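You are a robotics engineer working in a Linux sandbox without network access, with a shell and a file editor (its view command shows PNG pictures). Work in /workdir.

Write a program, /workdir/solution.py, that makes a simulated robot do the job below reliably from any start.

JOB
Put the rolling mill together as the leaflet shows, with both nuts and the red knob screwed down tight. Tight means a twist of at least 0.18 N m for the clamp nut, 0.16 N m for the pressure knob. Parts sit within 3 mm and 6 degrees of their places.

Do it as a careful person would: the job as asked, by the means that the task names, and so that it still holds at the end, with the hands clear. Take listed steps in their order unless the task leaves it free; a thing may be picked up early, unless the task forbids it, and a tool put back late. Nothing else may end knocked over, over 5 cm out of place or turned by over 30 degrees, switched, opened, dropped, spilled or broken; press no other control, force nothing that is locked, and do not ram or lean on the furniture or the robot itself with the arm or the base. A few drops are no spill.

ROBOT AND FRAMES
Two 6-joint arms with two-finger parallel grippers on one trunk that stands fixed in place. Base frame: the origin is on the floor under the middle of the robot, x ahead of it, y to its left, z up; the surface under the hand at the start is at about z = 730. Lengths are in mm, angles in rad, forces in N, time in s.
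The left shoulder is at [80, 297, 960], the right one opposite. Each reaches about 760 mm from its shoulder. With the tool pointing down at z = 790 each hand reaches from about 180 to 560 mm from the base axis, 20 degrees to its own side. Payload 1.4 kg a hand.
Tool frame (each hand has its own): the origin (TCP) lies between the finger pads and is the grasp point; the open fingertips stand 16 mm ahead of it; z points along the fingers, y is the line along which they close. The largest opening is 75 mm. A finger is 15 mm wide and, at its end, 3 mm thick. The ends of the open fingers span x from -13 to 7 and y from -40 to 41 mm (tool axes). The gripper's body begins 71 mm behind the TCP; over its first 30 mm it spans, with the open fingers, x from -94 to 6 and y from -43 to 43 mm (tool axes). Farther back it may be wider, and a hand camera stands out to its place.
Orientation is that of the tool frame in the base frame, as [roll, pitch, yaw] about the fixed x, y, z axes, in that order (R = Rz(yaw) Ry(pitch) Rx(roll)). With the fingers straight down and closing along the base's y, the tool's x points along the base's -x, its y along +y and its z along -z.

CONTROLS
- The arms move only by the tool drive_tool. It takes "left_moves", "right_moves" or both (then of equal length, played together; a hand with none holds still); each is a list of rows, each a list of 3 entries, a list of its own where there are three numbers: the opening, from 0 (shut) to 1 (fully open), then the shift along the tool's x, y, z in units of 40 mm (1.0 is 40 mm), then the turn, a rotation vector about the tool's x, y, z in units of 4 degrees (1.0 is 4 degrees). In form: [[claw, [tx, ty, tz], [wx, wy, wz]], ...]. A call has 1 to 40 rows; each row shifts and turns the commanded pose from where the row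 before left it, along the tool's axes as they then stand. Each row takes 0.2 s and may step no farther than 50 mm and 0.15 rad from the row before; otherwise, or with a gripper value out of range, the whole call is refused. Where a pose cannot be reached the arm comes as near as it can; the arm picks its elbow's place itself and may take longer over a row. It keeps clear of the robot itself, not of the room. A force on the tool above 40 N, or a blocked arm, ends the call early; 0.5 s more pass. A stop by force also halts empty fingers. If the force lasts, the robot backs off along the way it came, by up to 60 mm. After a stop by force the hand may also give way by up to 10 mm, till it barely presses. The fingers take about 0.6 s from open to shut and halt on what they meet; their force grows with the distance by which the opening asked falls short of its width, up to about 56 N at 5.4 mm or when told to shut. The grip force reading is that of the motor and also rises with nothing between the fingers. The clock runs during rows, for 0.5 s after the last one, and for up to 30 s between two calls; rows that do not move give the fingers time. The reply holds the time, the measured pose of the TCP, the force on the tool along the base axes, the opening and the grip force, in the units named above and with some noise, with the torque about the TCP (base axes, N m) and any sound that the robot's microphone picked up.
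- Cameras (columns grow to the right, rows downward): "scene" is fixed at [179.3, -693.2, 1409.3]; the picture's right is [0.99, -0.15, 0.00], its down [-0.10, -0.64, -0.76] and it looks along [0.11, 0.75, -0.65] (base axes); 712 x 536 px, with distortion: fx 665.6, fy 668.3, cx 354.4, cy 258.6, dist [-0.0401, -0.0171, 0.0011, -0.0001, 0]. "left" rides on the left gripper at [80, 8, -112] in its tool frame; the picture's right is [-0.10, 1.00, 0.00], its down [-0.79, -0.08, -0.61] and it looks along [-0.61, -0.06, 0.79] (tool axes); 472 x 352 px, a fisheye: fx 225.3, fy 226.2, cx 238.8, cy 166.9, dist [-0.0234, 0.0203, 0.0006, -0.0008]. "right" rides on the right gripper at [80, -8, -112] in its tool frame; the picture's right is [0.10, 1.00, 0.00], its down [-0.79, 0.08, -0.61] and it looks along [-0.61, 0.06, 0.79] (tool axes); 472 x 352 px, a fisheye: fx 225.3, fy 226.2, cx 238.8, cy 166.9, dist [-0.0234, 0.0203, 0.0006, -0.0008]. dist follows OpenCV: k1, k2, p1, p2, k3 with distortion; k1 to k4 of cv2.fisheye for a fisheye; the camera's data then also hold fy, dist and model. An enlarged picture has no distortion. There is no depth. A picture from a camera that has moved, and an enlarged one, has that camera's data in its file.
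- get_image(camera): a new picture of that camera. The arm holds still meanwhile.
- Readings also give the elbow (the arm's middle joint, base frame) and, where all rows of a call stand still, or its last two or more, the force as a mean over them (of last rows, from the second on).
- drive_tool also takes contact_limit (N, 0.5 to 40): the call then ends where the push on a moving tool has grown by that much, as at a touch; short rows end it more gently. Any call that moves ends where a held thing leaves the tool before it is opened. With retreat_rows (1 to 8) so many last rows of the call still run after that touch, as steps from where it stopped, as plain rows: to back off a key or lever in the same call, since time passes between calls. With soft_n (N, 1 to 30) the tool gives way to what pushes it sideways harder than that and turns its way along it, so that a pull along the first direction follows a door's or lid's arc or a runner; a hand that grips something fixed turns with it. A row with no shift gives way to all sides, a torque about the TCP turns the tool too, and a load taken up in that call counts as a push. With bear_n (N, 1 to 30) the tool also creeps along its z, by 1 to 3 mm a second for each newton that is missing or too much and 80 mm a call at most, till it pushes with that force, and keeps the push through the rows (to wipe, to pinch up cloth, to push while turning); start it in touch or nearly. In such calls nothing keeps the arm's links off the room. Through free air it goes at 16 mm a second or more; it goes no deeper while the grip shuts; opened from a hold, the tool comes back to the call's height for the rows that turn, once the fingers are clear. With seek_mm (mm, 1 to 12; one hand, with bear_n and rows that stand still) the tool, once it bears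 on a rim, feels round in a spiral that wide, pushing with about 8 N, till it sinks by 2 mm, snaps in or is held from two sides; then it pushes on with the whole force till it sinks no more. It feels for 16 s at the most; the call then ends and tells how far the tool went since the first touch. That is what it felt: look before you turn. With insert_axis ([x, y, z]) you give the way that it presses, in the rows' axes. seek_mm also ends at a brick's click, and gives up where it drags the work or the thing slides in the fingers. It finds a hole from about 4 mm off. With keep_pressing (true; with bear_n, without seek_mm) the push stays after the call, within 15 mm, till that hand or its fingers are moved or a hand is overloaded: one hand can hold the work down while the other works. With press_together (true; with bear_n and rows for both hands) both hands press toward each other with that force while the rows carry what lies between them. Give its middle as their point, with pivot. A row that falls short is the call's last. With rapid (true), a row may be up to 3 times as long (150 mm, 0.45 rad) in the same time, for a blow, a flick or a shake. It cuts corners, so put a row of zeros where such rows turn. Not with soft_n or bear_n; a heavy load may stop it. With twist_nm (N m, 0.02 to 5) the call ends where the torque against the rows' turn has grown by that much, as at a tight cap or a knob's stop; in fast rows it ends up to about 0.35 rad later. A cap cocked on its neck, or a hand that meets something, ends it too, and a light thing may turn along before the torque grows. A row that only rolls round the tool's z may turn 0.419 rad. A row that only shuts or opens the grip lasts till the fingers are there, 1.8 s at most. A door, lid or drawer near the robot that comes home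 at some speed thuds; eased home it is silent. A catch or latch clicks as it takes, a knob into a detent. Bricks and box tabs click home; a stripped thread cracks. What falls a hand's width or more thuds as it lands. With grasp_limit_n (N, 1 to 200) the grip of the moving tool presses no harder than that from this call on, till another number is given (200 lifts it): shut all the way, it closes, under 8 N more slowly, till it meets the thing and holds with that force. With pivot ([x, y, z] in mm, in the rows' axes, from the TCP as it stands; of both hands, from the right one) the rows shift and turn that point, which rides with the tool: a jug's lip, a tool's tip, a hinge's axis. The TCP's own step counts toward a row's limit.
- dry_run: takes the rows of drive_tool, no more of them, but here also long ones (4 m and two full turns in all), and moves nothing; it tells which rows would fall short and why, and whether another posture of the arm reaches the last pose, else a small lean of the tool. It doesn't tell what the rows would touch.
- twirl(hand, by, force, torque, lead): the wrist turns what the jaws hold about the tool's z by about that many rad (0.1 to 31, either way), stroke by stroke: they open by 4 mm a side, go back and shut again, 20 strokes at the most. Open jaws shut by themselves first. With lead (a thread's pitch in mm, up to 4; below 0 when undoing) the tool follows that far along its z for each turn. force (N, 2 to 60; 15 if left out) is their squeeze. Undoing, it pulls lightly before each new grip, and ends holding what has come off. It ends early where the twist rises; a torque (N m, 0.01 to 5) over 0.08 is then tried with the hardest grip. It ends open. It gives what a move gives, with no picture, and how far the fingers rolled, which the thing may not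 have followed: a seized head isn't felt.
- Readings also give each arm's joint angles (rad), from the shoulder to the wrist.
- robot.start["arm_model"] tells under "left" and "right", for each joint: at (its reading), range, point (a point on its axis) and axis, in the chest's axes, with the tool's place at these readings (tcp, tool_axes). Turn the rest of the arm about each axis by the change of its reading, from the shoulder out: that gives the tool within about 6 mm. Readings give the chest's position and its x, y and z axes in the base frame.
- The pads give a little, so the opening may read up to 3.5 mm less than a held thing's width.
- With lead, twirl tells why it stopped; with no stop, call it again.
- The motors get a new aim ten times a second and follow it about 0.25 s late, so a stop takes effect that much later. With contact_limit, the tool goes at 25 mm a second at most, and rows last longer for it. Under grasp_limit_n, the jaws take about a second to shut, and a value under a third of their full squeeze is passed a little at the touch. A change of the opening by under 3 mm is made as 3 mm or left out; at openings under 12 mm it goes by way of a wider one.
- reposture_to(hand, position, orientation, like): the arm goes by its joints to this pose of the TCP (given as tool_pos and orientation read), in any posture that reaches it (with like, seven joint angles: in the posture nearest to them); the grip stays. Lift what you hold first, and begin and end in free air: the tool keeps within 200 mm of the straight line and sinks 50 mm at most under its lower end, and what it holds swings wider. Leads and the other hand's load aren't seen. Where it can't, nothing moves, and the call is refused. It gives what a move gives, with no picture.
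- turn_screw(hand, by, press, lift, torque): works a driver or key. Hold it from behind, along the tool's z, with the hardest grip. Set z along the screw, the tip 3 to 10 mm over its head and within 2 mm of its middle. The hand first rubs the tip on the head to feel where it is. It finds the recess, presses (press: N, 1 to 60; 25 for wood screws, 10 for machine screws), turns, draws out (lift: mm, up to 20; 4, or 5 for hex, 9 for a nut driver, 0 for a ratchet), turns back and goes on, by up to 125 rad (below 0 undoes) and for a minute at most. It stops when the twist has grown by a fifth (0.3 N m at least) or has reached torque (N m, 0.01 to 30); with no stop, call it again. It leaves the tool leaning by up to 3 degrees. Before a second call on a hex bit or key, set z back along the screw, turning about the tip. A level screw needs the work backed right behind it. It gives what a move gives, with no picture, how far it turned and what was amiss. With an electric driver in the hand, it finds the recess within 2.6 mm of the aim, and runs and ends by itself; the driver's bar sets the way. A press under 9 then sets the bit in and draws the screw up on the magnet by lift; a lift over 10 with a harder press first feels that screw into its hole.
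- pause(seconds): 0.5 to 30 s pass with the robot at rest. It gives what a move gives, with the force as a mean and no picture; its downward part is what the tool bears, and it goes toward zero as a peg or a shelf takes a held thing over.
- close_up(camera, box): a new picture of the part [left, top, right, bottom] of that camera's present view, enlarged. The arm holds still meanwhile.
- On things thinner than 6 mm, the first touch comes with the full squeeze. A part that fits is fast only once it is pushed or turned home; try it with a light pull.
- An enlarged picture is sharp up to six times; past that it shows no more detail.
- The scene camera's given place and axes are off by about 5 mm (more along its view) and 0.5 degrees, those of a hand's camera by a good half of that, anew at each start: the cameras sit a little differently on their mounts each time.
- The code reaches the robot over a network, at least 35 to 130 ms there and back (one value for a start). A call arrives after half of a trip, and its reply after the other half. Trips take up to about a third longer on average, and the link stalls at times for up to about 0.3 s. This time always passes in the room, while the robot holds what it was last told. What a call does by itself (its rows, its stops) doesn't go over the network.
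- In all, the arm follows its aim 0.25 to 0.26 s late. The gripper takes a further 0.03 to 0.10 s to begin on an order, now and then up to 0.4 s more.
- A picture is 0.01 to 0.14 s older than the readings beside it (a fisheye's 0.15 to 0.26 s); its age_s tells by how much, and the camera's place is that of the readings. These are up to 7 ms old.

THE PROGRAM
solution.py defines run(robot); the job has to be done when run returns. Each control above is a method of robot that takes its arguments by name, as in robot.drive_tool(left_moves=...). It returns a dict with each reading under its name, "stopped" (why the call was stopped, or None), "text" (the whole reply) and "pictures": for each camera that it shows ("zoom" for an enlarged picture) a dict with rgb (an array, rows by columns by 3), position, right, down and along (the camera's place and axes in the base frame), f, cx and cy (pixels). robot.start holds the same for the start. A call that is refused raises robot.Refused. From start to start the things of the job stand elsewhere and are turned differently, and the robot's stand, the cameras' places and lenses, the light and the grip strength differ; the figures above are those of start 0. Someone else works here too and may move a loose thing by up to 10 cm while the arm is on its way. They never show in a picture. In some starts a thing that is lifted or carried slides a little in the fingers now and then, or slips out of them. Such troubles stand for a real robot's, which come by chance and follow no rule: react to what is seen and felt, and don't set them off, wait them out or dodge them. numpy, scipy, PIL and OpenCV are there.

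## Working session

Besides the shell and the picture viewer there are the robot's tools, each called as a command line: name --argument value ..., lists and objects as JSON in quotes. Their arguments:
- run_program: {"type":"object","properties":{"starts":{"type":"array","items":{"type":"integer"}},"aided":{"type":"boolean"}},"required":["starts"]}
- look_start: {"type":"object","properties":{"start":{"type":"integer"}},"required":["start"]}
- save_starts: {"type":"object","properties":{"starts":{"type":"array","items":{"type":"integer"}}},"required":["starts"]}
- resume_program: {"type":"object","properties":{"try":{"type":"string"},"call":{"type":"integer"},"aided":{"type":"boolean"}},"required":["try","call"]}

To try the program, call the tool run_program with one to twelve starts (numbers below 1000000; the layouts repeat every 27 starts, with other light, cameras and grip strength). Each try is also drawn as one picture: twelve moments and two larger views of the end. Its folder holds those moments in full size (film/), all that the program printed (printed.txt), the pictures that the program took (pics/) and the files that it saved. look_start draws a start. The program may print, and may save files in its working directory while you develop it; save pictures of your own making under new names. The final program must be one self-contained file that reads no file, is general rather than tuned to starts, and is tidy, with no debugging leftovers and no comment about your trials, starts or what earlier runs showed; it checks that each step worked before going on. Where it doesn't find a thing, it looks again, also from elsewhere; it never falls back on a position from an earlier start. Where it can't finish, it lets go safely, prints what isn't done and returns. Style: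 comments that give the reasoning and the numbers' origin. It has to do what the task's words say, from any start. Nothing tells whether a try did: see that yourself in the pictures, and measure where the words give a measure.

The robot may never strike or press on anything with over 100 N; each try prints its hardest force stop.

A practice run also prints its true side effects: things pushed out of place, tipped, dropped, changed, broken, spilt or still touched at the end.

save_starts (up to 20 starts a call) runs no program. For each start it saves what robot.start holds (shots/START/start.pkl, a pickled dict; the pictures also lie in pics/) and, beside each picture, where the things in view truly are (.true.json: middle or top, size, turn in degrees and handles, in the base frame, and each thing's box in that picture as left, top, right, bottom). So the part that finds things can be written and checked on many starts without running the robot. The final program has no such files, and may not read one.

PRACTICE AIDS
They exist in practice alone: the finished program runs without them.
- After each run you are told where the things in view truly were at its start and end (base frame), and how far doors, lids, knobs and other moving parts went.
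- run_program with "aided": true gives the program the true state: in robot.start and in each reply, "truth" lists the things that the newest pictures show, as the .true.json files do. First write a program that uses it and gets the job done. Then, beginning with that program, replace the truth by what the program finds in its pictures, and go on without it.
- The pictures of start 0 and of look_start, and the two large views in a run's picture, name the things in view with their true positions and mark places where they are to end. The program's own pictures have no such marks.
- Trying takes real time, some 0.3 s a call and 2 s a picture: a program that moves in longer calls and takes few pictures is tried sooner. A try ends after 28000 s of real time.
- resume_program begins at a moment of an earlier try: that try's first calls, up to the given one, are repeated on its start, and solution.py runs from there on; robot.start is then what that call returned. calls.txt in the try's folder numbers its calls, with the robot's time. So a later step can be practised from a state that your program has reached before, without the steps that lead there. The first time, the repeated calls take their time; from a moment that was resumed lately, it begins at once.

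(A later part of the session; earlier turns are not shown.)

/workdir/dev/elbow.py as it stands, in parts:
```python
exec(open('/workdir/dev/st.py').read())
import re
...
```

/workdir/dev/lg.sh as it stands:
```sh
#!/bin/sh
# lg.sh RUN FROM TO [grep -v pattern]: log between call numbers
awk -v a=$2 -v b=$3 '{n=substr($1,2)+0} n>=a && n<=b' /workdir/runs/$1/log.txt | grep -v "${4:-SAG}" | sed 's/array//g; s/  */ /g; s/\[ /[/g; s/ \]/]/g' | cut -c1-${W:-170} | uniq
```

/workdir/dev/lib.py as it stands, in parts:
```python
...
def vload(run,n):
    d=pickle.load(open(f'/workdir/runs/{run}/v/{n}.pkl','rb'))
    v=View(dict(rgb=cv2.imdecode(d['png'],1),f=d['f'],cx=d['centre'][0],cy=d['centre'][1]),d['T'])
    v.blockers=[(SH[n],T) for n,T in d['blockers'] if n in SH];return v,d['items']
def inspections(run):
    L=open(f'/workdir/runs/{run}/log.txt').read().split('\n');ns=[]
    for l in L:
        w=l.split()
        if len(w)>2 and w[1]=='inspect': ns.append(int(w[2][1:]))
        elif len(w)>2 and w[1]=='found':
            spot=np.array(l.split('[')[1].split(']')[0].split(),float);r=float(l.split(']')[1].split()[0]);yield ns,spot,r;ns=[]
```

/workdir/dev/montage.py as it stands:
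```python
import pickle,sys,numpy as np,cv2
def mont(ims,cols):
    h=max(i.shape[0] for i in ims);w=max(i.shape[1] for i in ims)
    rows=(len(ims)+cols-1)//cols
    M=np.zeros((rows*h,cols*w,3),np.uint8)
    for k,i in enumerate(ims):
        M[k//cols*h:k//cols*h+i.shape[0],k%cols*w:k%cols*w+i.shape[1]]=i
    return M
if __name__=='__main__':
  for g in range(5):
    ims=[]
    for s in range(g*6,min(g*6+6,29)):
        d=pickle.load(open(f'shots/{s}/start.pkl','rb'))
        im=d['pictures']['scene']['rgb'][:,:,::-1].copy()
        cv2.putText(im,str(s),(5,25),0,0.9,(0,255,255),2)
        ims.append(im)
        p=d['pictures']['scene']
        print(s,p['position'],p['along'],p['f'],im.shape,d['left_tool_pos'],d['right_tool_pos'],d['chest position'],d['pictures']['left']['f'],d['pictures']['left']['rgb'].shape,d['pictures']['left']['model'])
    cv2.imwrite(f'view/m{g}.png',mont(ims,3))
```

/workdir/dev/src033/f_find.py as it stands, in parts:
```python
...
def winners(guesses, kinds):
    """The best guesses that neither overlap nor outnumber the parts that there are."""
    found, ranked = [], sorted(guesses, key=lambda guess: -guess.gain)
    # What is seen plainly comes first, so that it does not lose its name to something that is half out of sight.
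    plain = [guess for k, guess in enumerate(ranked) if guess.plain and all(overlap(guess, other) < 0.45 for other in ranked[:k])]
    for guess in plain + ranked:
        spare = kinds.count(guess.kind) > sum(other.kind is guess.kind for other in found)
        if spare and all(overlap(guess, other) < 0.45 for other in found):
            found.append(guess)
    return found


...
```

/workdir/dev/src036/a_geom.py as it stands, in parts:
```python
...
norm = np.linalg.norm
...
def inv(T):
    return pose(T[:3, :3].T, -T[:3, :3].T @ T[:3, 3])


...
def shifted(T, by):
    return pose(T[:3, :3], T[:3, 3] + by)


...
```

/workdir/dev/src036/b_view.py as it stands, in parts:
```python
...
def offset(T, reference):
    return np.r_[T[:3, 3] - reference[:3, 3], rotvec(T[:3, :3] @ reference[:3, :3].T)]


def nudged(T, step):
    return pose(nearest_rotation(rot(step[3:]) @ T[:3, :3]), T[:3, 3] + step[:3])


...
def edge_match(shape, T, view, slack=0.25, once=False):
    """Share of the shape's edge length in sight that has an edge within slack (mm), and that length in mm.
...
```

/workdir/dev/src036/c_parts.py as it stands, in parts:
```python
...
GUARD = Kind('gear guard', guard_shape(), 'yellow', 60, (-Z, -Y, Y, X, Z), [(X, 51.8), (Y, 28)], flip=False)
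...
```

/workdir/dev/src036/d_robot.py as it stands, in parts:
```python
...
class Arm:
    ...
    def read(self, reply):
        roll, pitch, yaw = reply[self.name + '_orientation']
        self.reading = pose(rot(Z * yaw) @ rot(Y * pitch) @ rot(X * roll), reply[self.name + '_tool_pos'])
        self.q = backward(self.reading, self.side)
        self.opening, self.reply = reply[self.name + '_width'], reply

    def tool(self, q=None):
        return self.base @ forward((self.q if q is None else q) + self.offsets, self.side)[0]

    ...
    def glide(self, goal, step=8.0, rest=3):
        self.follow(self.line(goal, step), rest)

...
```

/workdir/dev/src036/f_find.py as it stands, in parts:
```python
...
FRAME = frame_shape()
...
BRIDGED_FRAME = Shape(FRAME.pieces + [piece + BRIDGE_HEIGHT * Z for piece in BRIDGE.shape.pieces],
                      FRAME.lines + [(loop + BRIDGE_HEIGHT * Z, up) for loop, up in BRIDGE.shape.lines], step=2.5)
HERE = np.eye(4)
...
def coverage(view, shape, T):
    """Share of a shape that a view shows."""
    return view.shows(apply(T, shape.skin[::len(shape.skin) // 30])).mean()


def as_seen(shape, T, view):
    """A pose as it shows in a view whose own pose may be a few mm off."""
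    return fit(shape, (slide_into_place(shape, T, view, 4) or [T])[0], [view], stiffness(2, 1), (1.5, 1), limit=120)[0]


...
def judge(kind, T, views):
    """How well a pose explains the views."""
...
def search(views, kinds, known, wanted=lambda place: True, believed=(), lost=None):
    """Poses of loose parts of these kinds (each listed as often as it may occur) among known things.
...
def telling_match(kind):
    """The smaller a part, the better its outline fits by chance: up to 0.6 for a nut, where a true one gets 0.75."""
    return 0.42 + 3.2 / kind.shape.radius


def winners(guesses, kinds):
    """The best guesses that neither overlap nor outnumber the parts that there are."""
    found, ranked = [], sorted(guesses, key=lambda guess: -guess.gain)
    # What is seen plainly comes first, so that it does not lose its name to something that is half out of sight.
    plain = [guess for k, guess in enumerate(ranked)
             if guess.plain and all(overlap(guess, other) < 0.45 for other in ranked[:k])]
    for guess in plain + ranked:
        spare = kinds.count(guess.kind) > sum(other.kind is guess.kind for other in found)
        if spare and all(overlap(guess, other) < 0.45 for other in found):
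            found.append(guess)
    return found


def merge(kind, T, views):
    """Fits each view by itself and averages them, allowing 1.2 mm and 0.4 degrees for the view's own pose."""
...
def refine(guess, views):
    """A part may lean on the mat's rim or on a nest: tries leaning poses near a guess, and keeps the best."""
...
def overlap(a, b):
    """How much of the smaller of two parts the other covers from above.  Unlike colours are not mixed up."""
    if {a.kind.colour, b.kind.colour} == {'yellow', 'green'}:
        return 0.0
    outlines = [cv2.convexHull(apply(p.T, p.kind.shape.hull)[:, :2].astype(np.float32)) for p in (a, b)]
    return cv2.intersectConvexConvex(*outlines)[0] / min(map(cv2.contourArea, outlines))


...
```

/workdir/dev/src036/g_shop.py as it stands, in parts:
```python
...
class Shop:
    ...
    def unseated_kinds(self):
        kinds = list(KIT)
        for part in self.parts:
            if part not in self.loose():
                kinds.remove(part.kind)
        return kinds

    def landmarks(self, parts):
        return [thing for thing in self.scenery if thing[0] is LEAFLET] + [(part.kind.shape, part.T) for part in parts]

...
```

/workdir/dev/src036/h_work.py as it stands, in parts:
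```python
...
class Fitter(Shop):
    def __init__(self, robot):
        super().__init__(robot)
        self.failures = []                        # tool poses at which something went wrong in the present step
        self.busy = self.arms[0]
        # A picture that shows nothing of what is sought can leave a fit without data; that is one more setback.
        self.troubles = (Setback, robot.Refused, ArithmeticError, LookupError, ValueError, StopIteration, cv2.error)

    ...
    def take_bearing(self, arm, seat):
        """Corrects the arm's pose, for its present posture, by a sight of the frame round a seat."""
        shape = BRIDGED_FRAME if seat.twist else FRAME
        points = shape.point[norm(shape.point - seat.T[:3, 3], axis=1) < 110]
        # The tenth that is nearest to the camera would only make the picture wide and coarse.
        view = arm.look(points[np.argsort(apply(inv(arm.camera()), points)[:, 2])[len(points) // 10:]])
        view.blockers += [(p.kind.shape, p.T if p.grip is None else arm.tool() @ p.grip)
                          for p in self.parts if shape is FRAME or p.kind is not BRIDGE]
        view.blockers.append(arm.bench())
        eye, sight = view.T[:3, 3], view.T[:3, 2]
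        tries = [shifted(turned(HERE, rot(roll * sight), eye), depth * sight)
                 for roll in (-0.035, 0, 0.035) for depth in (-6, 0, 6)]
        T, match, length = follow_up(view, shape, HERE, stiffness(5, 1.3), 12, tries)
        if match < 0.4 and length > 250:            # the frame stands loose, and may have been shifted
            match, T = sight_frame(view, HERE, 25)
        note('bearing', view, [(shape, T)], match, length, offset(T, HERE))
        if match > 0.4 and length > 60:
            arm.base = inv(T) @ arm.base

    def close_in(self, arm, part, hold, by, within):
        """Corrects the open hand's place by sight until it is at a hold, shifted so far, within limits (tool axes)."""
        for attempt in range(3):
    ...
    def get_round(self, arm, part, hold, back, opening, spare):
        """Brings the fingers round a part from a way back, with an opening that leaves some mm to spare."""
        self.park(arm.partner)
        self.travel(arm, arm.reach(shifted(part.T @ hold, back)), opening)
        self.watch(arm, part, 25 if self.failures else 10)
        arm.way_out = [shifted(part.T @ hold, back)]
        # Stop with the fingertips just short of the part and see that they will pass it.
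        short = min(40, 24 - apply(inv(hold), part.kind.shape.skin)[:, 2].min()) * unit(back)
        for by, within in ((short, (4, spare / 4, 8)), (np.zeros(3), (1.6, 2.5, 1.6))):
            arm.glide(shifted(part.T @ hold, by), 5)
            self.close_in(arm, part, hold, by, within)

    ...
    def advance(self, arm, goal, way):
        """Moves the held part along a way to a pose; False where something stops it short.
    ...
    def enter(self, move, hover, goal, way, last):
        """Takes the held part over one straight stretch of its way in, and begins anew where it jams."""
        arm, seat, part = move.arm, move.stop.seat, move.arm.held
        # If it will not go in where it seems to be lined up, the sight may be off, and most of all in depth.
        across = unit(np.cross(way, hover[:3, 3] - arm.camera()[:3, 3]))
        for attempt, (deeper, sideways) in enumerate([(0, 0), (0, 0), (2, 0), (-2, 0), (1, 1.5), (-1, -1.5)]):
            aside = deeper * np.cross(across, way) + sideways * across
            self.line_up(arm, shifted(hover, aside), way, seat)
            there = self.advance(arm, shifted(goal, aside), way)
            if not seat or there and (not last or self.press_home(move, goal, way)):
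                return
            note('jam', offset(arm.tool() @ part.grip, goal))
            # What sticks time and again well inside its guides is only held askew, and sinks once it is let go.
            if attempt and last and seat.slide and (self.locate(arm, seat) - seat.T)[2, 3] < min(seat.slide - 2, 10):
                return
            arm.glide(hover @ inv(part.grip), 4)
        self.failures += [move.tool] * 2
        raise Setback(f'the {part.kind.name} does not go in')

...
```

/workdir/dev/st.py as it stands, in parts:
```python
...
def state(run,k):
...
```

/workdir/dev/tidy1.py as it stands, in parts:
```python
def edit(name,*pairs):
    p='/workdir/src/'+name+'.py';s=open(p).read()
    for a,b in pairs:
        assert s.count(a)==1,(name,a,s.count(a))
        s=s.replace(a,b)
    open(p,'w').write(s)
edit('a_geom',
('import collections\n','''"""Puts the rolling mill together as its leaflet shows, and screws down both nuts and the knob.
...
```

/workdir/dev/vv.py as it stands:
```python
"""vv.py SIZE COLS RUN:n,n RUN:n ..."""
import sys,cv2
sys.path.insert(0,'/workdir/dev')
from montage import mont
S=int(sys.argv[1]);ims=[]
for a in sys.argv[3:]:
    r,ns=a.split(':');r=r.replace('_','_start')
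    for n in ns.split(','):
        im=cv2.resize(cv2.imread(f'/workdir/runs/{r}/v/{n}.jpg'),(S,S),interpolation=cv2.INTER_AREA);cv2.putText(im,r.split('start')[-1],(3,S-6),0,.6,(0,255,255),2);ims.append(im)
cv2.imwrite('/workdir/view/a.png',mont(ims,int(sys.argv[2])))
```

```bash
cd /workdir && sed -n 522,533p runs/036_start151/log.txt | grep inspect | tr '\n' ' '; A=$(sed -n 522,533p runs/036_start151/log.txt | grep inspect | head -4 | sed 's/.*#//; s/ .*//' | tr '\n' ',' | sed 's/,$//'); python dev/vv.py 400 3 036_151:$A 036_149:357,361; awk '$2=="bearing"{print $1,$4,$5,$6,$7,$8,$11}' <(sed 's/\[ */[/; s/[][]//g' runs/036_start149/log.txt) | awk '{n=substr($1,2)+0} n<860 && (sqrt($4*$4+$5*$5)>3.5)' | tr '\n' ';'; grep STEP runs/036_start149/log.txt | cut -d' ' -f1,3 | tr '\n' ' '
```

```text
c644 inspect #257 c644 inspect #258 c648 inspect #259 c648 inspect #260 c652 inspect #261 c652 inspect #262 c656 inspect #263 c656 inspect #264 c132 0.70 1432.78 -9.5 5.8 0.4 -1.6;c163 0.75 1226.30 -5.5 2.1 -0.7 -2.;c201 0.77 803.49 -7.3 2.4 -0.3 -1.9;c246 0.63 1187.45 -4.8 1.7 1.1 -1.9;c313 0.73 924.08 -4.8 1.9 -0.1 -2.1;c358 0.69 711.83 -6.5 1.6 -0.2 -1.9;c424 0.69 1068.42 -3.7 1.2 0.8 -2.2;c488 0.72 642.81 -7.2 4.4 4.6 -1.8;c541 0.45 543.76 -5.6 2.8 0.3 -1.8;c572 0.64 1036.88 -7.5 3.7 -0.3 -1.7;c592 0.53 531.16 -6.3 3. -3.6 -2.1;c621 0.69 1108.18 -5.5 1. -0.5 -2.1;c707 0.74 341.75 -5.9 0.8 -1.4 -2.1;c733 0.54 930.02 -7.8 4.3 -0.5 -1.5;c780 0.68 429.98 -7.1 2.3 -0.9 -2.3;c821 0.76 843.11 -7.1 4.4 -0.5 -1.9;c85 -1 c85 0 c183 1 c229 2 c287 3 c336 4 c383 5 c469 6 c515 7 c573 8 c624 9 c734 10 c805 11 c842 12 c1115 13 c1312 14 c1576 15 
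```

View /workdir/view/a.png

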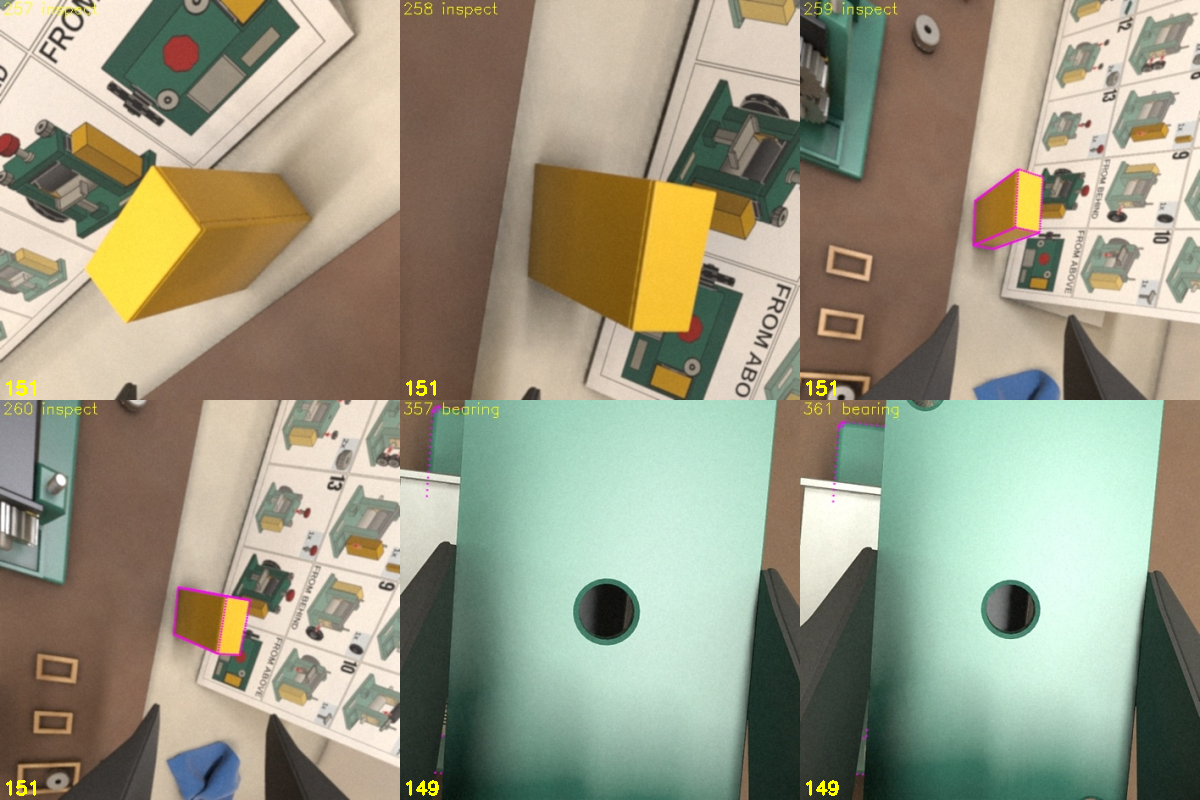

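```bash
cd /workdir && cat > /tmp/g.py <<'EOF'
exec(open('/workdir/dev/st.py').read())
run='036_start151'
F,seats=state(run,9)
I=[i for i in inspections(run) if i[0] and i[0][0]>=257][:4]
g0=[p for p in F.parts if p.kind is GUARD][0];others=[p for p in F.parts if p is not g0]
for ns,spot,r in I:
    V=[vload(run,n)[0] for n in ns]
    print(ns,'true-ish',judge(GUARD,merge(GUARD,g0.T,V),V)[2:],[np.round(edge_match(GUARD.shape,as_seen(GUARD.shape,g0.T,v),v,0.6),2) for v in V],g0.T[:3,1])
    G=search(V,F.unseated_kinds(),F.landmarks(others),lambda p:norm((p-spot)[:2])<r,[])
    for g in G:
        h=refine(g,V);print('   ',g.kind.name,round(g.match,2),round(g.gain),g.T[:3,3],g.T[:3,1],np.round([coverage(v,g.kind.shape,g.T) for v in V],2),'->',round(h.match,2),round(telling_match(g.kind),2))
EOF
OMP_NUM_THREADS=1 python /tmp/g.py; sh dev/lg.sh 036_start149 85 136 "inspect\|SAG\|REPLY" | sed 's/] \[.*//' | cut -c1-170 | head -40
```

```text
c85 survey 15 missing ['clamp nut'] 94 321
c85 STEP -1 pressure knob real 321 cpu 63 sim 211 {'drive_tool': 92, 'close_up': 24}
c85 STEP 0 short bearing block real 324 cpu 64 sim 211 {'drive_tool': 92, 'close_up': 24}
c90 found [101. 273. 10.] 41.58 [('short bearing block', ([103., 273., 10.]), ([0., -0., 1.]))] 352
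c90 route short bearing block l tilt45 x[-0.7 -0.2 -0.7] w24+22 s0 @[88. 268. 19.] > l tilt45 x[-0.7 0. -0.7] w24+16 s0 @[-16. -44. 59.]
c92 fit #19 0.92 322.83 [-0.3 1.5 -0.1 0.3 0.9 0.4]
c94 fit #20 0.92 318.20 [-0.1 2. 0.2 0.1 -0.1 0.3]
c94 near [2.6 0.3 0.4]
c96 fit #21 0.91 308.65 [0.4 0.2 0.3 -0. -0.3 0.2]
c96 near [2.5 0.8 0.2]
c98 fit #22 0.88 308.26 [-0.5 -2. 0.5 0.1 -0.2 -0.1]
c98 near [2.3 1.8 1.4]
c100 fit #23 0.88 307.97 [0.2 -0.1 -0.1 -0. 0.1 0.]
c100 near [2.1 0.8 0.8]
c101 width 24.00 24.10
c104 fit #24 0.90 307.53 [2.3 0.9 -0.3 0.1 0. 0.3]
c106 fit #25 0.80 314.72 [-0.9 0.1 0.6 -0.1 -3.8 0.4]
c107 bearing #26 0.69 1160.39 [-0.8 -2. 0.2 -0.1 -0. 0.]
c110 fit #27 0.87 254.58 [-0.3 -0.3 -1.6 0. 6.7 -0.9]
c111 bearing #28 0.71 1360.76 [0.8 1.1 0.6 -0.1 0.2 0.1]
c111 lined up [-0.2 -1.7 1. -0.2 6.1 -0.9
c113 fit #29 0.86 256.61 [0. 0.1 0.1 0.1 -0.5 0.3]
c114 bearing #30 0.68 1303.92 [-0.2 -0.1 -0.1 -0. -0. 0.]
c114 lined up [0.7 -0.7 0.4 -0.2 -0.5 0.2
c115 advance 17.00 [0.5 -0.1 6.1 -0.1 -0.3 0.2]
c117 advance 17.00 [-0.2 -1.3 0.6 -0.4 -0.2 0.2]
c118 advance 52.00 [0.6 -0.1 3.5 -0.1 -0.2 0.2]
c119 advance 89.21 [0.7 -0.1 3.7 0.1 -0.1 0.2]
c120 advance 89.21 [0.5 -0.7 1.5 0.1 -0.1 0.1]
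c121 fit #31 0.73 126.65 [-5.6 -0.5 4.9 -0.1 -12.5 -1.]
c122 bearing #32 0.73 1274.41 [-0.3 -0.6 -0. -0. -0.1 -0.]
c122 end [-4.6 -0.7 6.2 0. -12.4 -0.9]
c124 fit #33 0.75 131.98 [0.2 0.6 1.2 -0.2 -6.5 1.]
c125 bearing #34 0.72 1262.77 [0.4 1.3 -0.2 -0. 0. 0.2]
c125 end [-4.7 -0.7 4.7 0.1 -12.6 -0.7]
c127 fit #35 0.71 132.96 [-2.2 0.4 1.2 -1. -2.9 -0.2]
c128 bearing #36 0.72 1266.20 [-0.2 -0.6 0.2 -0. 0. -0.]
c128 end [-6.8 -0.4 5.8 -0.9 -15.5 -0.7]
c128 jam [-6.8 -0.4 5.8 -0.9 -15.5 -0.7]
c131 fit #37 0.91 328.69 [9.1 -0.3 -5.8 0.2 -5.3 -1.1]Traceback (most recent call last):
  File "/tmp/g.py", line 8, in <module>
    print(ns,'true-ish',judge(GUARD,merge(GUARD,g0.T,V),V)[2:],[np.round(edge_match(GUARD.shape,as_seen(GUARD.shape,g0.T,v),v,0.6),2) for v in V],g0.T[:3,1])
                        ~~~~~^^^^^^^^^^^^^^^^^^^^^^^^^^^^^
  File "/workdir/src/f_find.py", line 176, in judge
    area = view.evidence[kind.colour][silhouette(view, kind.shape.pieces, own)].sum() / view.scale(T[:3, 3]) ** 2
           ^^^^^^^^^^^^^
AttributeError: 'View' object has no attribute 'evidence'
```

```bash
cd /workdir && sed -i "s/^    print(ns,'true-ish'/    [weigh_pixels(v,F.landmarks(others)) for v in V];print(ns,'true-ish'/" /tmp/g.py; OMP_NUM_THREADS=1 python /tmp/g.py | sed 's/np.float64//g; s/array//g' | cut -c1-200; python dev/vv.py 400 4 036_149:29,31,35,37
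```

```text
[257, 258] true-ish ((0.9213995957606104), (407.23238837218406), np.True_) [([  0.9 , 408.96]), ([  0.94, 339.78])] [0.99 0.14 0.  ]
    gear guard 0.49 594 [226.7  -80.81   4.08] [ 0.04  0.03 -1.  ] [0.32 0.32] -> 0.48 0.47
[259, 260] true-ish ((0.8287401057519622), (449.3756434790939), np.True_) [([  0.81, 414.72]), ([  0.84, 414.49])] [0.99 0.14 0.  ]
    gear guard 0.82 444 [188.43 -85.26  41.27] [0.99 0.13 0.01] [1. 1.] -> 0.83 0.47
    feed rest 0.6 138 [ 251.11 -147.62   22.36] [0.99 0.06 0.12] [0.47 0.31] -> 0.65 0.49
    clamp nut 0.57 58 [ 293.  -168.7    3.1] [-1.    0.03 -0.  ] [1.   0.36] -> 0.58 0.65
    clamp nut 0.53 50 [ 306.38 -169.24    4.53] [-1.    0.09 -0.  ] [1.  0.3] -> 0.53 0.65
[261, 262] true-ish ((0.9385844200564575), (458.8960435422556), np.True_) [([  0.94, 340.82]), ([  0.93, 422.91])] [0.99 0.14 0.  ]
    gear guard 0.54 691 [227.99 -81.95   3.55] [-0.03 -0.   -1.  ] [0.32 0.32] -> 0.54 0.47
[263, 264] true-ish ((0.8283012057392577), (446.7302268326836), np.True_) [([  0.81, 412.87]), ([  0.84, 415.07])] [0.99 0.14 0.  ]
    gear guard 0.49 630 [225.58 -81.79   4.66] [ 0.04 -0.   -1.  ] [0.32 0.32] -> 0.51 0.47
    feed rest 0.55 136 [ 253.68 -148.38   23.85] [ 0.99  0.09 -0.12] [0.38 0.25] -> 0.59 0.49
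    clamp nut 0.59 62 [ 300.69 -168.99    4.05] [-1.    0.04 -0.  ] [1.   0.33] -> 0.54 0.65
    clamp nut 0.53 52 [  47.88 -167.76    9.47] [-1.   -0.01  0.01] [1. 1.] -> 0.56 0.65
```

View /workdir/view/a.png

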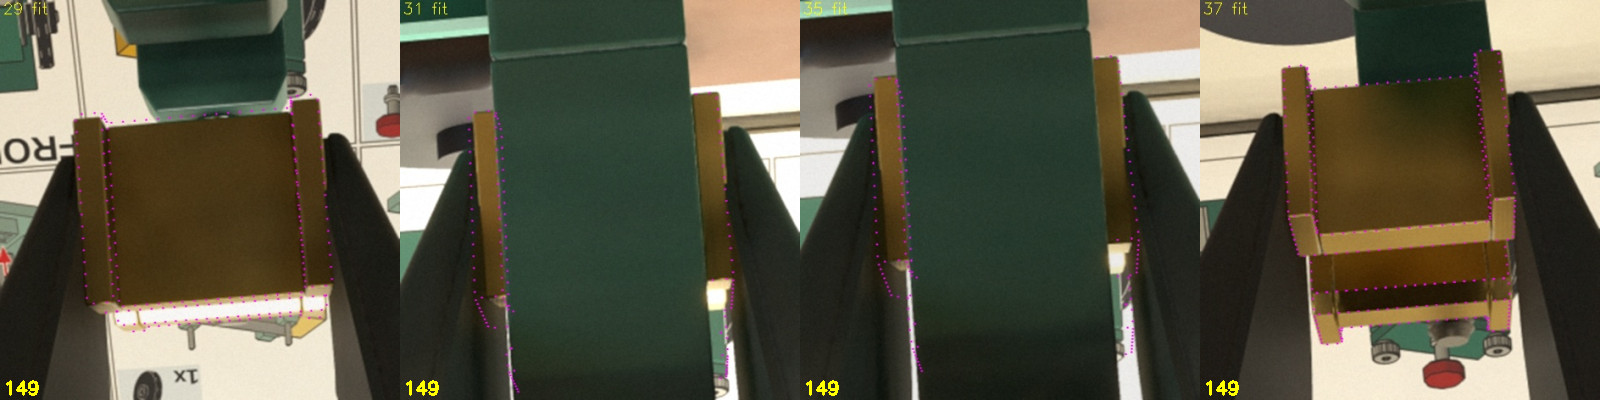

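```bash
cd /workdir && cat > /tmp/e5.py <<'EOF'
exec(open('/workdir/dev/tidy1.py').read().split("edit('a_geom'")[0])
edit('f_find',
('''    plain = [guess for k, guess in enumerate(ranked)
             if guess.plain and all(overlap(guess, other) < 0.45 for other in ranked[:k])]
''','''    plain = [guess for k, guess in enumerate(ranked) if guess.plain
             and all(other.match < guess.match - 0.25 or overlap(guess, other) < 0.45 for other in ranked[:k])]
'''))
edit('h_work',
('''            there = self.advance(arm, shifted(goal, aside), way)
''','''            start, there = arm.tool(), self.advance(arm, shifted(goal, aside), way)
'''),
("            arm.glide(hover @ inv(part.grip), 4)\n","            arm.glide(start, 4)\n"),
('''        self.busy = self.arms[0]
''','''        self.frame_shifts = [np.zeros(6)]         # how far off its first place the frame seemed at each visit
        self.busy = self.arms[0]
'''),
('''        shape = BRIDGED_FRAME if seat.twist else FRAME
''','''        shape, just_come = BRIDGED_FRAME if seat.twist else FRAME, arm.base is arm.usual_base
        if just_come:                               # the frame stands loose, and may have been shifted
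            arm.base = inv(nudged(HERE, np.median(self.frame_shifts[-5:], 0))) @ arm.base
'''),
('''        if match < 0.4 and length > 250:            # the frame stands loose, and may have been shifted
''','''        if match < 0.4 and length > 250:
'''),
('''            arm.base = inv(T) @ arm.base
''','''            arm.base = inv(T) @ arm.base
            if just_come:
                self.frame_shifts.append(offset(arm.usual_base @ inv(arm.base), HERE) * [1, 1, 0, 0, 0, 1])
'''),
("25 if self.failures else 10)","25 if self.failures or part.seat else 10)"))
EOF
python /tmp/e5.py; OMP_NUM_THREADS=1 python /tmp/g.py | grep "gear guard" | sed 's/np.float64//g; s/array//g' | cut -c1-120; OMP_NUM_THREADS=1 python dev/elev.py | grep -i "bridge\|short" | cut -c1-900; for d in runs/03[456]_start*; do awk '$2=="STEP"{s=$3} s==12 && $2=="bearing" && n++==1{printf "%d ",$5}' $d/log.txt; done
```

```text
    gear guard 0.92 409 [190.55 -84.89  39.91] [0.99 0.15 0.  ] [1. 1.] -> 0.92 0.47
    gear guard 0.82 444 [188.43 -85.26  41.27] [0.99 0.13 0.01] [1. 1.] -> 0.83 0.47
    gear guard 0.94 459 [191.82 -88.03  42.65] [0.99 0.13 0.01] [1. 1.] -> 0.94 0.47
    gear guard 0.83 444 [188.53 -85.27  41.23] [0.99 0.13 0.01] [1. 1.] -> 0.83 0.47
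short bearing block 1(az179 j5 s0 146) 6(az175 j1 s0 38) 7(az176 j1 s0 158) 10 11 11 11 12 12 12 12 12 12 12 12 13 13 13 13 13 13 13 13 13 14 14 14 14 14 14 14 14 14 15 15(az177 j1 s0 149) 16 19 26 27 27 27 28 28 28 28 28 28 28 28 29 29 29 29 33 41 55 55 56 56 56 56 56 56 56 57 57 57 57 57 57 57 57 57 58 58 58 58 58 58(az175 j1 s0 127)
bridge plate 12 12 12 12 13 13 14 15 24 25 25 26 27 27 27 27 27 28 28 29 38 38 40 40 41 41 41 41 42 42 42 42 43 45 46 81 83 86 86 88(az123 j6 s0 149) 89(az168 j6 s0 149)
419 441 435 377 416 422 376 366 397 352 363 324 394 455 420 421 43 48 415 329 411 423 402 411 
```

```bash
cd /workdir && for r in "185 603 655" "150 1108 1117" "149 1392 1400" "157 700 718"; do set -- $r; echo "== $r"; sh dev/lg.sh 036_start$1 $2 $3 "inspect\|SAG\|REPLY\|bearing\|found" | sed 's/] \[.*//; s/ > .*//' | cut -c1-110 | head -24; done
```

```text
== 185 603 655
c603 fit #260 0.85 304.29 [-1.4 -2.5 -0.4 0.4 -0.2 -0.4]
c603 near [6.2 4.9 5.1]
c605 fit #261 0.89 330.10 [2.6 0.3 1.9 1.6 -0. 0.1]
c605 near [0.4 1.5 0.2]
c607 fit #262 0.77 334.29 [-3.4 -1.8 -2.6 -0.3 0. -2.6]
c607 near [5.4 3.9 3.1]
c609 fit #263 0.75 274.06 [1.6 -3.2 0.9 -0.2 -0.3 -0.6]
c609 near [4.4 2.3 2.6]
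c611 fit #264 0.76 332.49 [0.2 -4.3 0.3 0.1 0.3 0.6]
c611 near [7.2 2.8 2.5]
c611 SETBACK the hand did not get round the feed rest
c616 route feed rest l tilt46 x[-0.7 -0.1 -0.7] w56+19 s0 @[198. -32. 42.]
c618 fit #267 0.82 506.58 [-0.9 -18.2 1.1 0.9 -0.4 -1.]
c618 SETBACK the left arm cannot follow a straight line there
c623 route feed rest l tilt60 x[-0. 0.5 -0.9] w34+22 s0 @[182. 8. 44.]
c625 fit #270 0.83 388.24 [-2.7 -2.7 -0.4 -0.3 0. -2.5]
c627 fit #271 0.73 268.05 [-0.6 -5. 0.3 0.6 -0.5 -3.2]
c627 near [2.9 2.3 4.6]
c627 SETBACK the left arm cannot follow a straight line there
c632 route feed rest l tilt68 x[-0. 0.4 -0.9] w34+22 s0 @[182. -11. 58.]
c634 fit #274 0.87 392.10 [-0.2 3.8 -0.1 -1.9 0.4 -0.8]
c636 fit #275 0.83 303.68 [-1.6 -3.5 0.3 -0.2 -0.3 0.4]
c636 near [5.2 5.3 4.3]
c638 fit #276 0.89 329.71 [2. 1.1 0.9 2.9 0.2 0.1]
== 150 1108 1117
c1108 fit #461 0.63 309.54 [-1.6 -0.6 -3.9 -9.1 7.7 1.9]
c1108 lined up [-5.2 -1.7 -11.3 -9.4 7.9 2.2
c1109 advance 7.27 [-0.2 -1.5 -0.8 -0.2 0.3 -0.4]
c1113 fit #462 0.64 258.94 [-0.9 -1.1 -3. 0.3 -0.8 -1.6]
c1113 route pressure knob l tilt29 x[0.5 0.7 0.5] w36+22 s0 @[-72. -192. 25.]
c1116 fit #463 0.39 406.64 [-3.5 4.5 6.2 1.8 0.4 4.9]
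c1116 SETBACK the pressure knob is not where it was
== 149 1392 1400
c1392 advance 7.34 [-0.5 1.2 3. 0.5 0.1 0.3]
c1393 advance 7.34 [-0.4 1. 2.8 0.6 0.1 0.1]
c1394 advance 7.34 [-0.3 1.4 2.7 1. -0.2 0.2]
c1398 fit #548 0.42 210.94 [-4.1 -10. 0.2 -4.4 -0. -0.1]
c1398 route clamp nut r tilt41 x[0. 0.8 0.7] w24+22 s0 @[-54. -306. 20.]
c1400 fit #549 0.38 186.63 [0.6 6. 1.8 -0.5 0.1 1.6]
c1400 SETBACK the clamp nut is not where it was
== 157 700 718
c701 fit #278 0.87 352.59 [-0.2 -0.9 -0.3 -0.1 0. 0.]
c701 measure 0.87 352.59 [-0.1 -1.3 -0.2 -0.1 0. 0.] 0.44
c703 fit #280 0.88 303.69 [0. 0.1 0. -0. 0. -0.5]
c703 measure 0.88 303.69 [0. 0.1 0. -0. 0. -0.5] -0.02
c703 STEP 9 gear guard real 1773 cpu 369 sim 1739 {'drive_tool': 1002, 'close_up': 172, 'reposture_to': 2}
c707 route gear guard r tilt45 x[-0.7 -0.1 -0.7] w52+22 s0 @[190. -194. 22.]
c709 fit #283 0.76 311.49 [-1.5 1. -0. 0.6 0. 0.2]
c711 fit #284 0.76 308.90 [1.3 -1.4 0.3 -0.1 -0.2 -0.2]
c711 near [1.1 1.2 0.7]
c713 fit #285 0.69 296.37 [0. -0.2 0.4 0.1 -0. -0.1]
c713 near [0.1 1.4 0.2]
c714 width 51.30 51.80
c717 fit #286 0.77 289.58 [0.1 0.5 -0. -0.1 0.1 0.6]
c717 SETBACK the gear guard is the other way round
c718 route gear guard hand
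```

```bash
cd /workdir && OMP_NUM_THREADS=1 python dev/elev.py 03[56] | grep -v "bridge\|short" | sed 's/az-*[0-9]* //g; s/ s0//g' | cut -c1-330
```

```text
plain roller 33 34 35 35 36 36 36 36 36 37 37(j1 142) 37 37 38 39(j1 149) 45
tall bearing block 12 12 15 15(j3 151) 15 16 16 16 16 16 16 16(j2 153) 17(j1 169) 17 18 19 30 41 41 42 43 43 44 50 50 53 56 57 57 58 58 59
dimpled roller 37 39(j1 149) 39 39 40 40 40 41 41 41 44 46 47 47 47 48
pressure yoke 15 21 27 30 30 32 32 41 42 43 43 43 43 44 44 47
steel gear7 9 10 10 10 10 11(j1 150) 11 11 12 12 12 12 12 57 68 76
steel gear8 -7 -4 11 11 11 12 54 54 55 55 55 56 56 56 77 86
gear guard 19 19 20 20 20 22 23 25(j1 143) 33 33(j1 185) 35 52(j4 157) 56 58(j1 150) 70 72
hand wheel -7(j0 s1 156) -6 -5 -5 -5 -4 1 9 69 73 76 77 78(j0 s1 154) 78 78 78 86 87
feed rest 11 19 25 25 26 26 26 26 26 27 29 31 32(j2 153) 35 37 40(j0 s1 136) 67
clamp nut -4 -3 -2 12 12 12 13 13 13 14 14 15 15 15 27 57 81 81 82 82 83 83 83 83 84(j2 149) 84 84 85 85 85 86 86
pressure knob -17 -10(j0 s1 154) -2 -1 1 5(j5 147) 16 17 17 17 17 18(j3 158) 18(j1 143) 18(j1 160) 18 19(j1 169)
```

```bash
cd /workdir && wc -l src/*.py && grep -n "def leaflet_steps" -A75 src/c_parts.py
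```

```text
   246 src/a_geom.py
   228 src/b_view.py
   208 src/c_parts.py
   289 src/d_robot.py
   139 src/e_room.py
   295 src/f_find.py
   246 src/f_plan.py
   323 src/g_shop.py
   595 src/h_work.py
  2569 total
185:def leaflet_steps():
186-    """The seats in the leaflet's order.  Heights add up from the frame's sills (40) and the parts' sizes;
187-    each way passes 7 mm clear of where the part enters its guides, and ends clear of the studs (148)."""
188-    def up(*heights):
189-        return [h * Z for h in heights]
190-
191-    return [
192-        *(Seat(SHORT_BLOCK, (0, s * 44, 49.5), up(89, 124), slide=24) for s in BOTH),
193-        Seat(PLAIN_ROLLER, (0, 0, 52), up(26, 94, 124), slide=12),
194-        *(Seat(TALL_BLOCK, (0, s * 44, 76), up(70, 105), slide=12) for s in BOTH),
195-        Seat(DIMPLED_ROLLER, (0, 0, 86), up(26, 60, 90), slide=6),
196-        Seat(YOKE, (0, 0, 106), up(36, 70)),
197-        *(Seat(GEAR, (0, -65, z), [(0, -29, 0), (0, -42, 40)]) for z in (52, 86)),
198-        # Upright, the guard's top would pass the yoke by only 1.4 mm.  Its seat's length only shows from above.
199-        Seat(GUARD, (0, -72, 62.7), [(0, 0, 17), (0, -34, 17), (0, -45, 38)], lean=3, sight=(25, 90)),
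200-        Seat(WHEEL, (0, 68, 52), [(0, 29, 0), (0, 42, 40)]),
201-        Seat(REST, (-49, 0, 42.7), [(0, 0, 24), (-20, 0, 49)], slide=12),
202-        Seat(BRIDGE, (0, 0, BRIDGE_HEIGHT), up(33, 58)),
203-        *(Seat(NUT, (-s * 21.25, s * 44, 146), up(16, 41), sight=(-8, 90), twist=0.18) for s in BOTH),
204-        # From higher up, the knob's head hides its shaft and the hole.
205-        Seat(KNOB, (0, 0, 156), up(10, 45), sight=(-5, 35), twist=0.16)]
206-
207-
208-KIT = [seat.kind for seat in leaflet_steps()]
```

```bash
cd /workdir && grep -n "class Stop" -A50 src/f_plan.py && grep -n "def install" -A95 src/h_work.py
```

```text
106:class Stop:
107-    """A pose at which a part is taken or left, with the cost of every grip there for both arms.
108-
109-    Costs start as what the joints alone say; check() adds what things in the way say.
110-    A part that is let go at a slant tips to another stop, and goes on from there."""
111-
112-    def __init__(self, kind, T, arms, obstacles, grips, failures,
113-                 way=LIFT, slides=(0,), seat=None, toll=0.0, goal=False, tips_to=None):
114-        self.kind, self.T, self.arms, self.obstacles, self.grips = kind, T, arms, obstacles, grips
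115-        self.seat, self.toll, self.goal, self.tips_to, self.moves = seat, toll, goal, tips_to, {}
116-        self.way, self.slides = (seat.way, range(0, seat.slide + 1, 6)) if seat else (way, slides)
117-        # A grip comes out 1 or 2 mm off the plan; one that has been taken and measured needs no room for that.
118-        self.least = 2 if len(grips[1]) > 1 else 0.6
119-        tools = T @ kind.twins[:, None] @ grips[0]
120-        floor = min(ground_level(T[:3, 3]), apply(T, kind.shape.hull)[:, 2].min()) - 1 - self.slides[-1]
121-        hopeful = (lowest_point(tools, grips[1]) > floor) & (tools[..., 2, 2] < 0.1)
122-        tools, self.cost = tools[hopeful], np.full((2,) + hopeful.shape, np.inf, np.float32)
123-        lifted = tools.copy()
124-        lifted[:, :3, 3] += self.way[-1]
125-        cost = 0.5 + 1.2 * (1 + tools[:, 2, 2])      # an upright hand is the best
126-        if seat:
127-            camera = np.degrees(np.arcsin(np.clip(tools[:, 2, :3] @ TO_CAMERA, -1, 1)))
128-            cost += 0.6 * abs(camera - np.clip(camera, *seat.sight))
129-        # A pose within some 20 mm and 0.4 rad of one that has failed is likely to fail as well.
130-        for failed in failures:
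131-            shift, turn = norm((tools - failed)[:, :3, 3], axis=1), norm((tools - failed)[:, :3, :3], axis=(1, 2))
132-            cost += 6 * np.exp(-(shift / 20) ** 2 - (turn / 0.4) ** 2 / 2)
133-        for k, arm in enumerate(arms):
134-            q = arm.reach(tools)
135-            room = np.minimum(joint_room(q), joint_room(arm.reach(lifted)))
136-            # With its elbow bent by less than 0.8 rad, the arm has hardly any reach left for a correction by sight.
137-            stretch = 25 * np.maximum(0.8 - q[:, 2], 0)
138-            self.cost[k][hopeful] = np.where(room > 0.07, cost + stretch + 0.12 / np.maximum(room, 0.07), np.inf)
139-
140-    def clearance(self, k, tool, offsets, opening):
141-        arm, room = self.arms[k], 10.0
142-        for by in offsets:
143-            q = arm.reach(shifted(tool, by))
144-            room = self.obstacles[k].arm_clearance(arm, q, opening, cap=room) if joint_room(q) > 0.05 else -1
145-            if room < self.least:
146-                break
147-        return room
148-
149-    def check(self, k, twin, grip):
150-        tool, width = self.T @ self.kind.twins[twin] @ self.grips[0][grip], self.grips[1][grip]
151-        best = (np.inf, None)
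152-        for slide in self.slides:
153-            end = slide * Z
154-            corners = [end] + [corner for corner in self.way if not slide or corner[2] > slide]
155-            carried = self.clearance(k, tool, stations_on(corners, 10), width)
156-            if carried < self.least:
522:    def install(self, seat):
523-        """Fills a seat, and tells whether that was seen to have worked."""
524-        setbacks, self.failures = 0, []
525-        for _ in range(45):
526-            try:
527-                if seat.part is None:
528-                    part = self.held() or self.find(seat)
529-                    self.carry(part, seat if part.kind is seat.kind else None)
530-                    continue
531-                self.verify(seat.part)
532-                if seat.twist:
533-                    self.screw(seat.part)
534-                    self.verify(seat.part, TURNS * seat.kind.pitch)
535-                return True
536-            except self.troubles as setback:
537-                self.recover(setback)
538-                setbacks += 1
539-                if setbacks == 12:
540-                    break
541-        return False
542-
543-    def recover(self, setback):
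544-        """Finds out whether a hand has lost its part, and gets both hands out into the open."""
545-        print(setback)
546-        note('SETBACK', setback)
547-        for arm in self.arms:
548-            with contextlib.suppress(*self.troubles):
549-                part = arm.held
550-                if part:
551-                    arm.drive([arm.q + arm.lead(arm.q)] * 5)
552-                    if arm.opening < part.width - 7:
553-                        below = (arm.tool() @ part.grip)[:3, 3] * [1, 1, 0]
554-                        part.T, part.grip, part.sure, arm.held = shifted(part.kind.rests[0], below), None, False, None
555-                self.back_out(arm)
556-
557-    def manages(self, action, *arguments):
558-        """Tries something up to three times, and tells whether it went through."""
559-        for _ in range(3):
560-            try:
561-                action(*arguments)
562-                return True
563-            except self.troubles as setback:
564-                self.recover(setback)
565-        return False
566-
567-    def withdraw(self, arm):
568-        """Sets down what a hand still holds, and folds its arm away."""
569-        if arm.held:
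570-            self.leave(self.plan(arm.held, None, [])[2])
571-        self.park(arm)
572-
573-    def assemble(self, seats):
574-        """Goes through the leaflet's steps until one fails, and returns the seats that were seen to be filled."""
575-        # Some parts sit loosely, where later steps may shift them: look again before they are covered, and at the end.
576-        again = {GUARD: (GEAR,), None: (GUARD, WHEEL, REST)}
577-        done = set()
578-        for step in [*seats, None]:
579-            for seat in [seat for seat in seats if seat.kind in again.get(step and step.kind, ()) or seat is step]:
580-                done.discard(seat)
581-                if not self.install(seat):
582-                    return done
583-                done.add(seat)
584-        return done
585-
586-
587-def run(robot):
588-    fitter, seats, done = Fitter(robot), leaflet_steps(), ()
589-    if fitter.manages(fitter.get_bearings) and fitter.manages(fitter.survey):
590-        fitter.make_room(seats)
591-        done = fitter.assemble(seats)
592-    for arm in fitter.arms:
593-        fitter.manages(fitter.withdraw, arm)
594-    left = [seat.kind.name for seat in seats if seat not in done]
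595-    print('Not done: ' + ', '.join(left) if left else 'The mill is together, and its nuts and knob are tight.')
```

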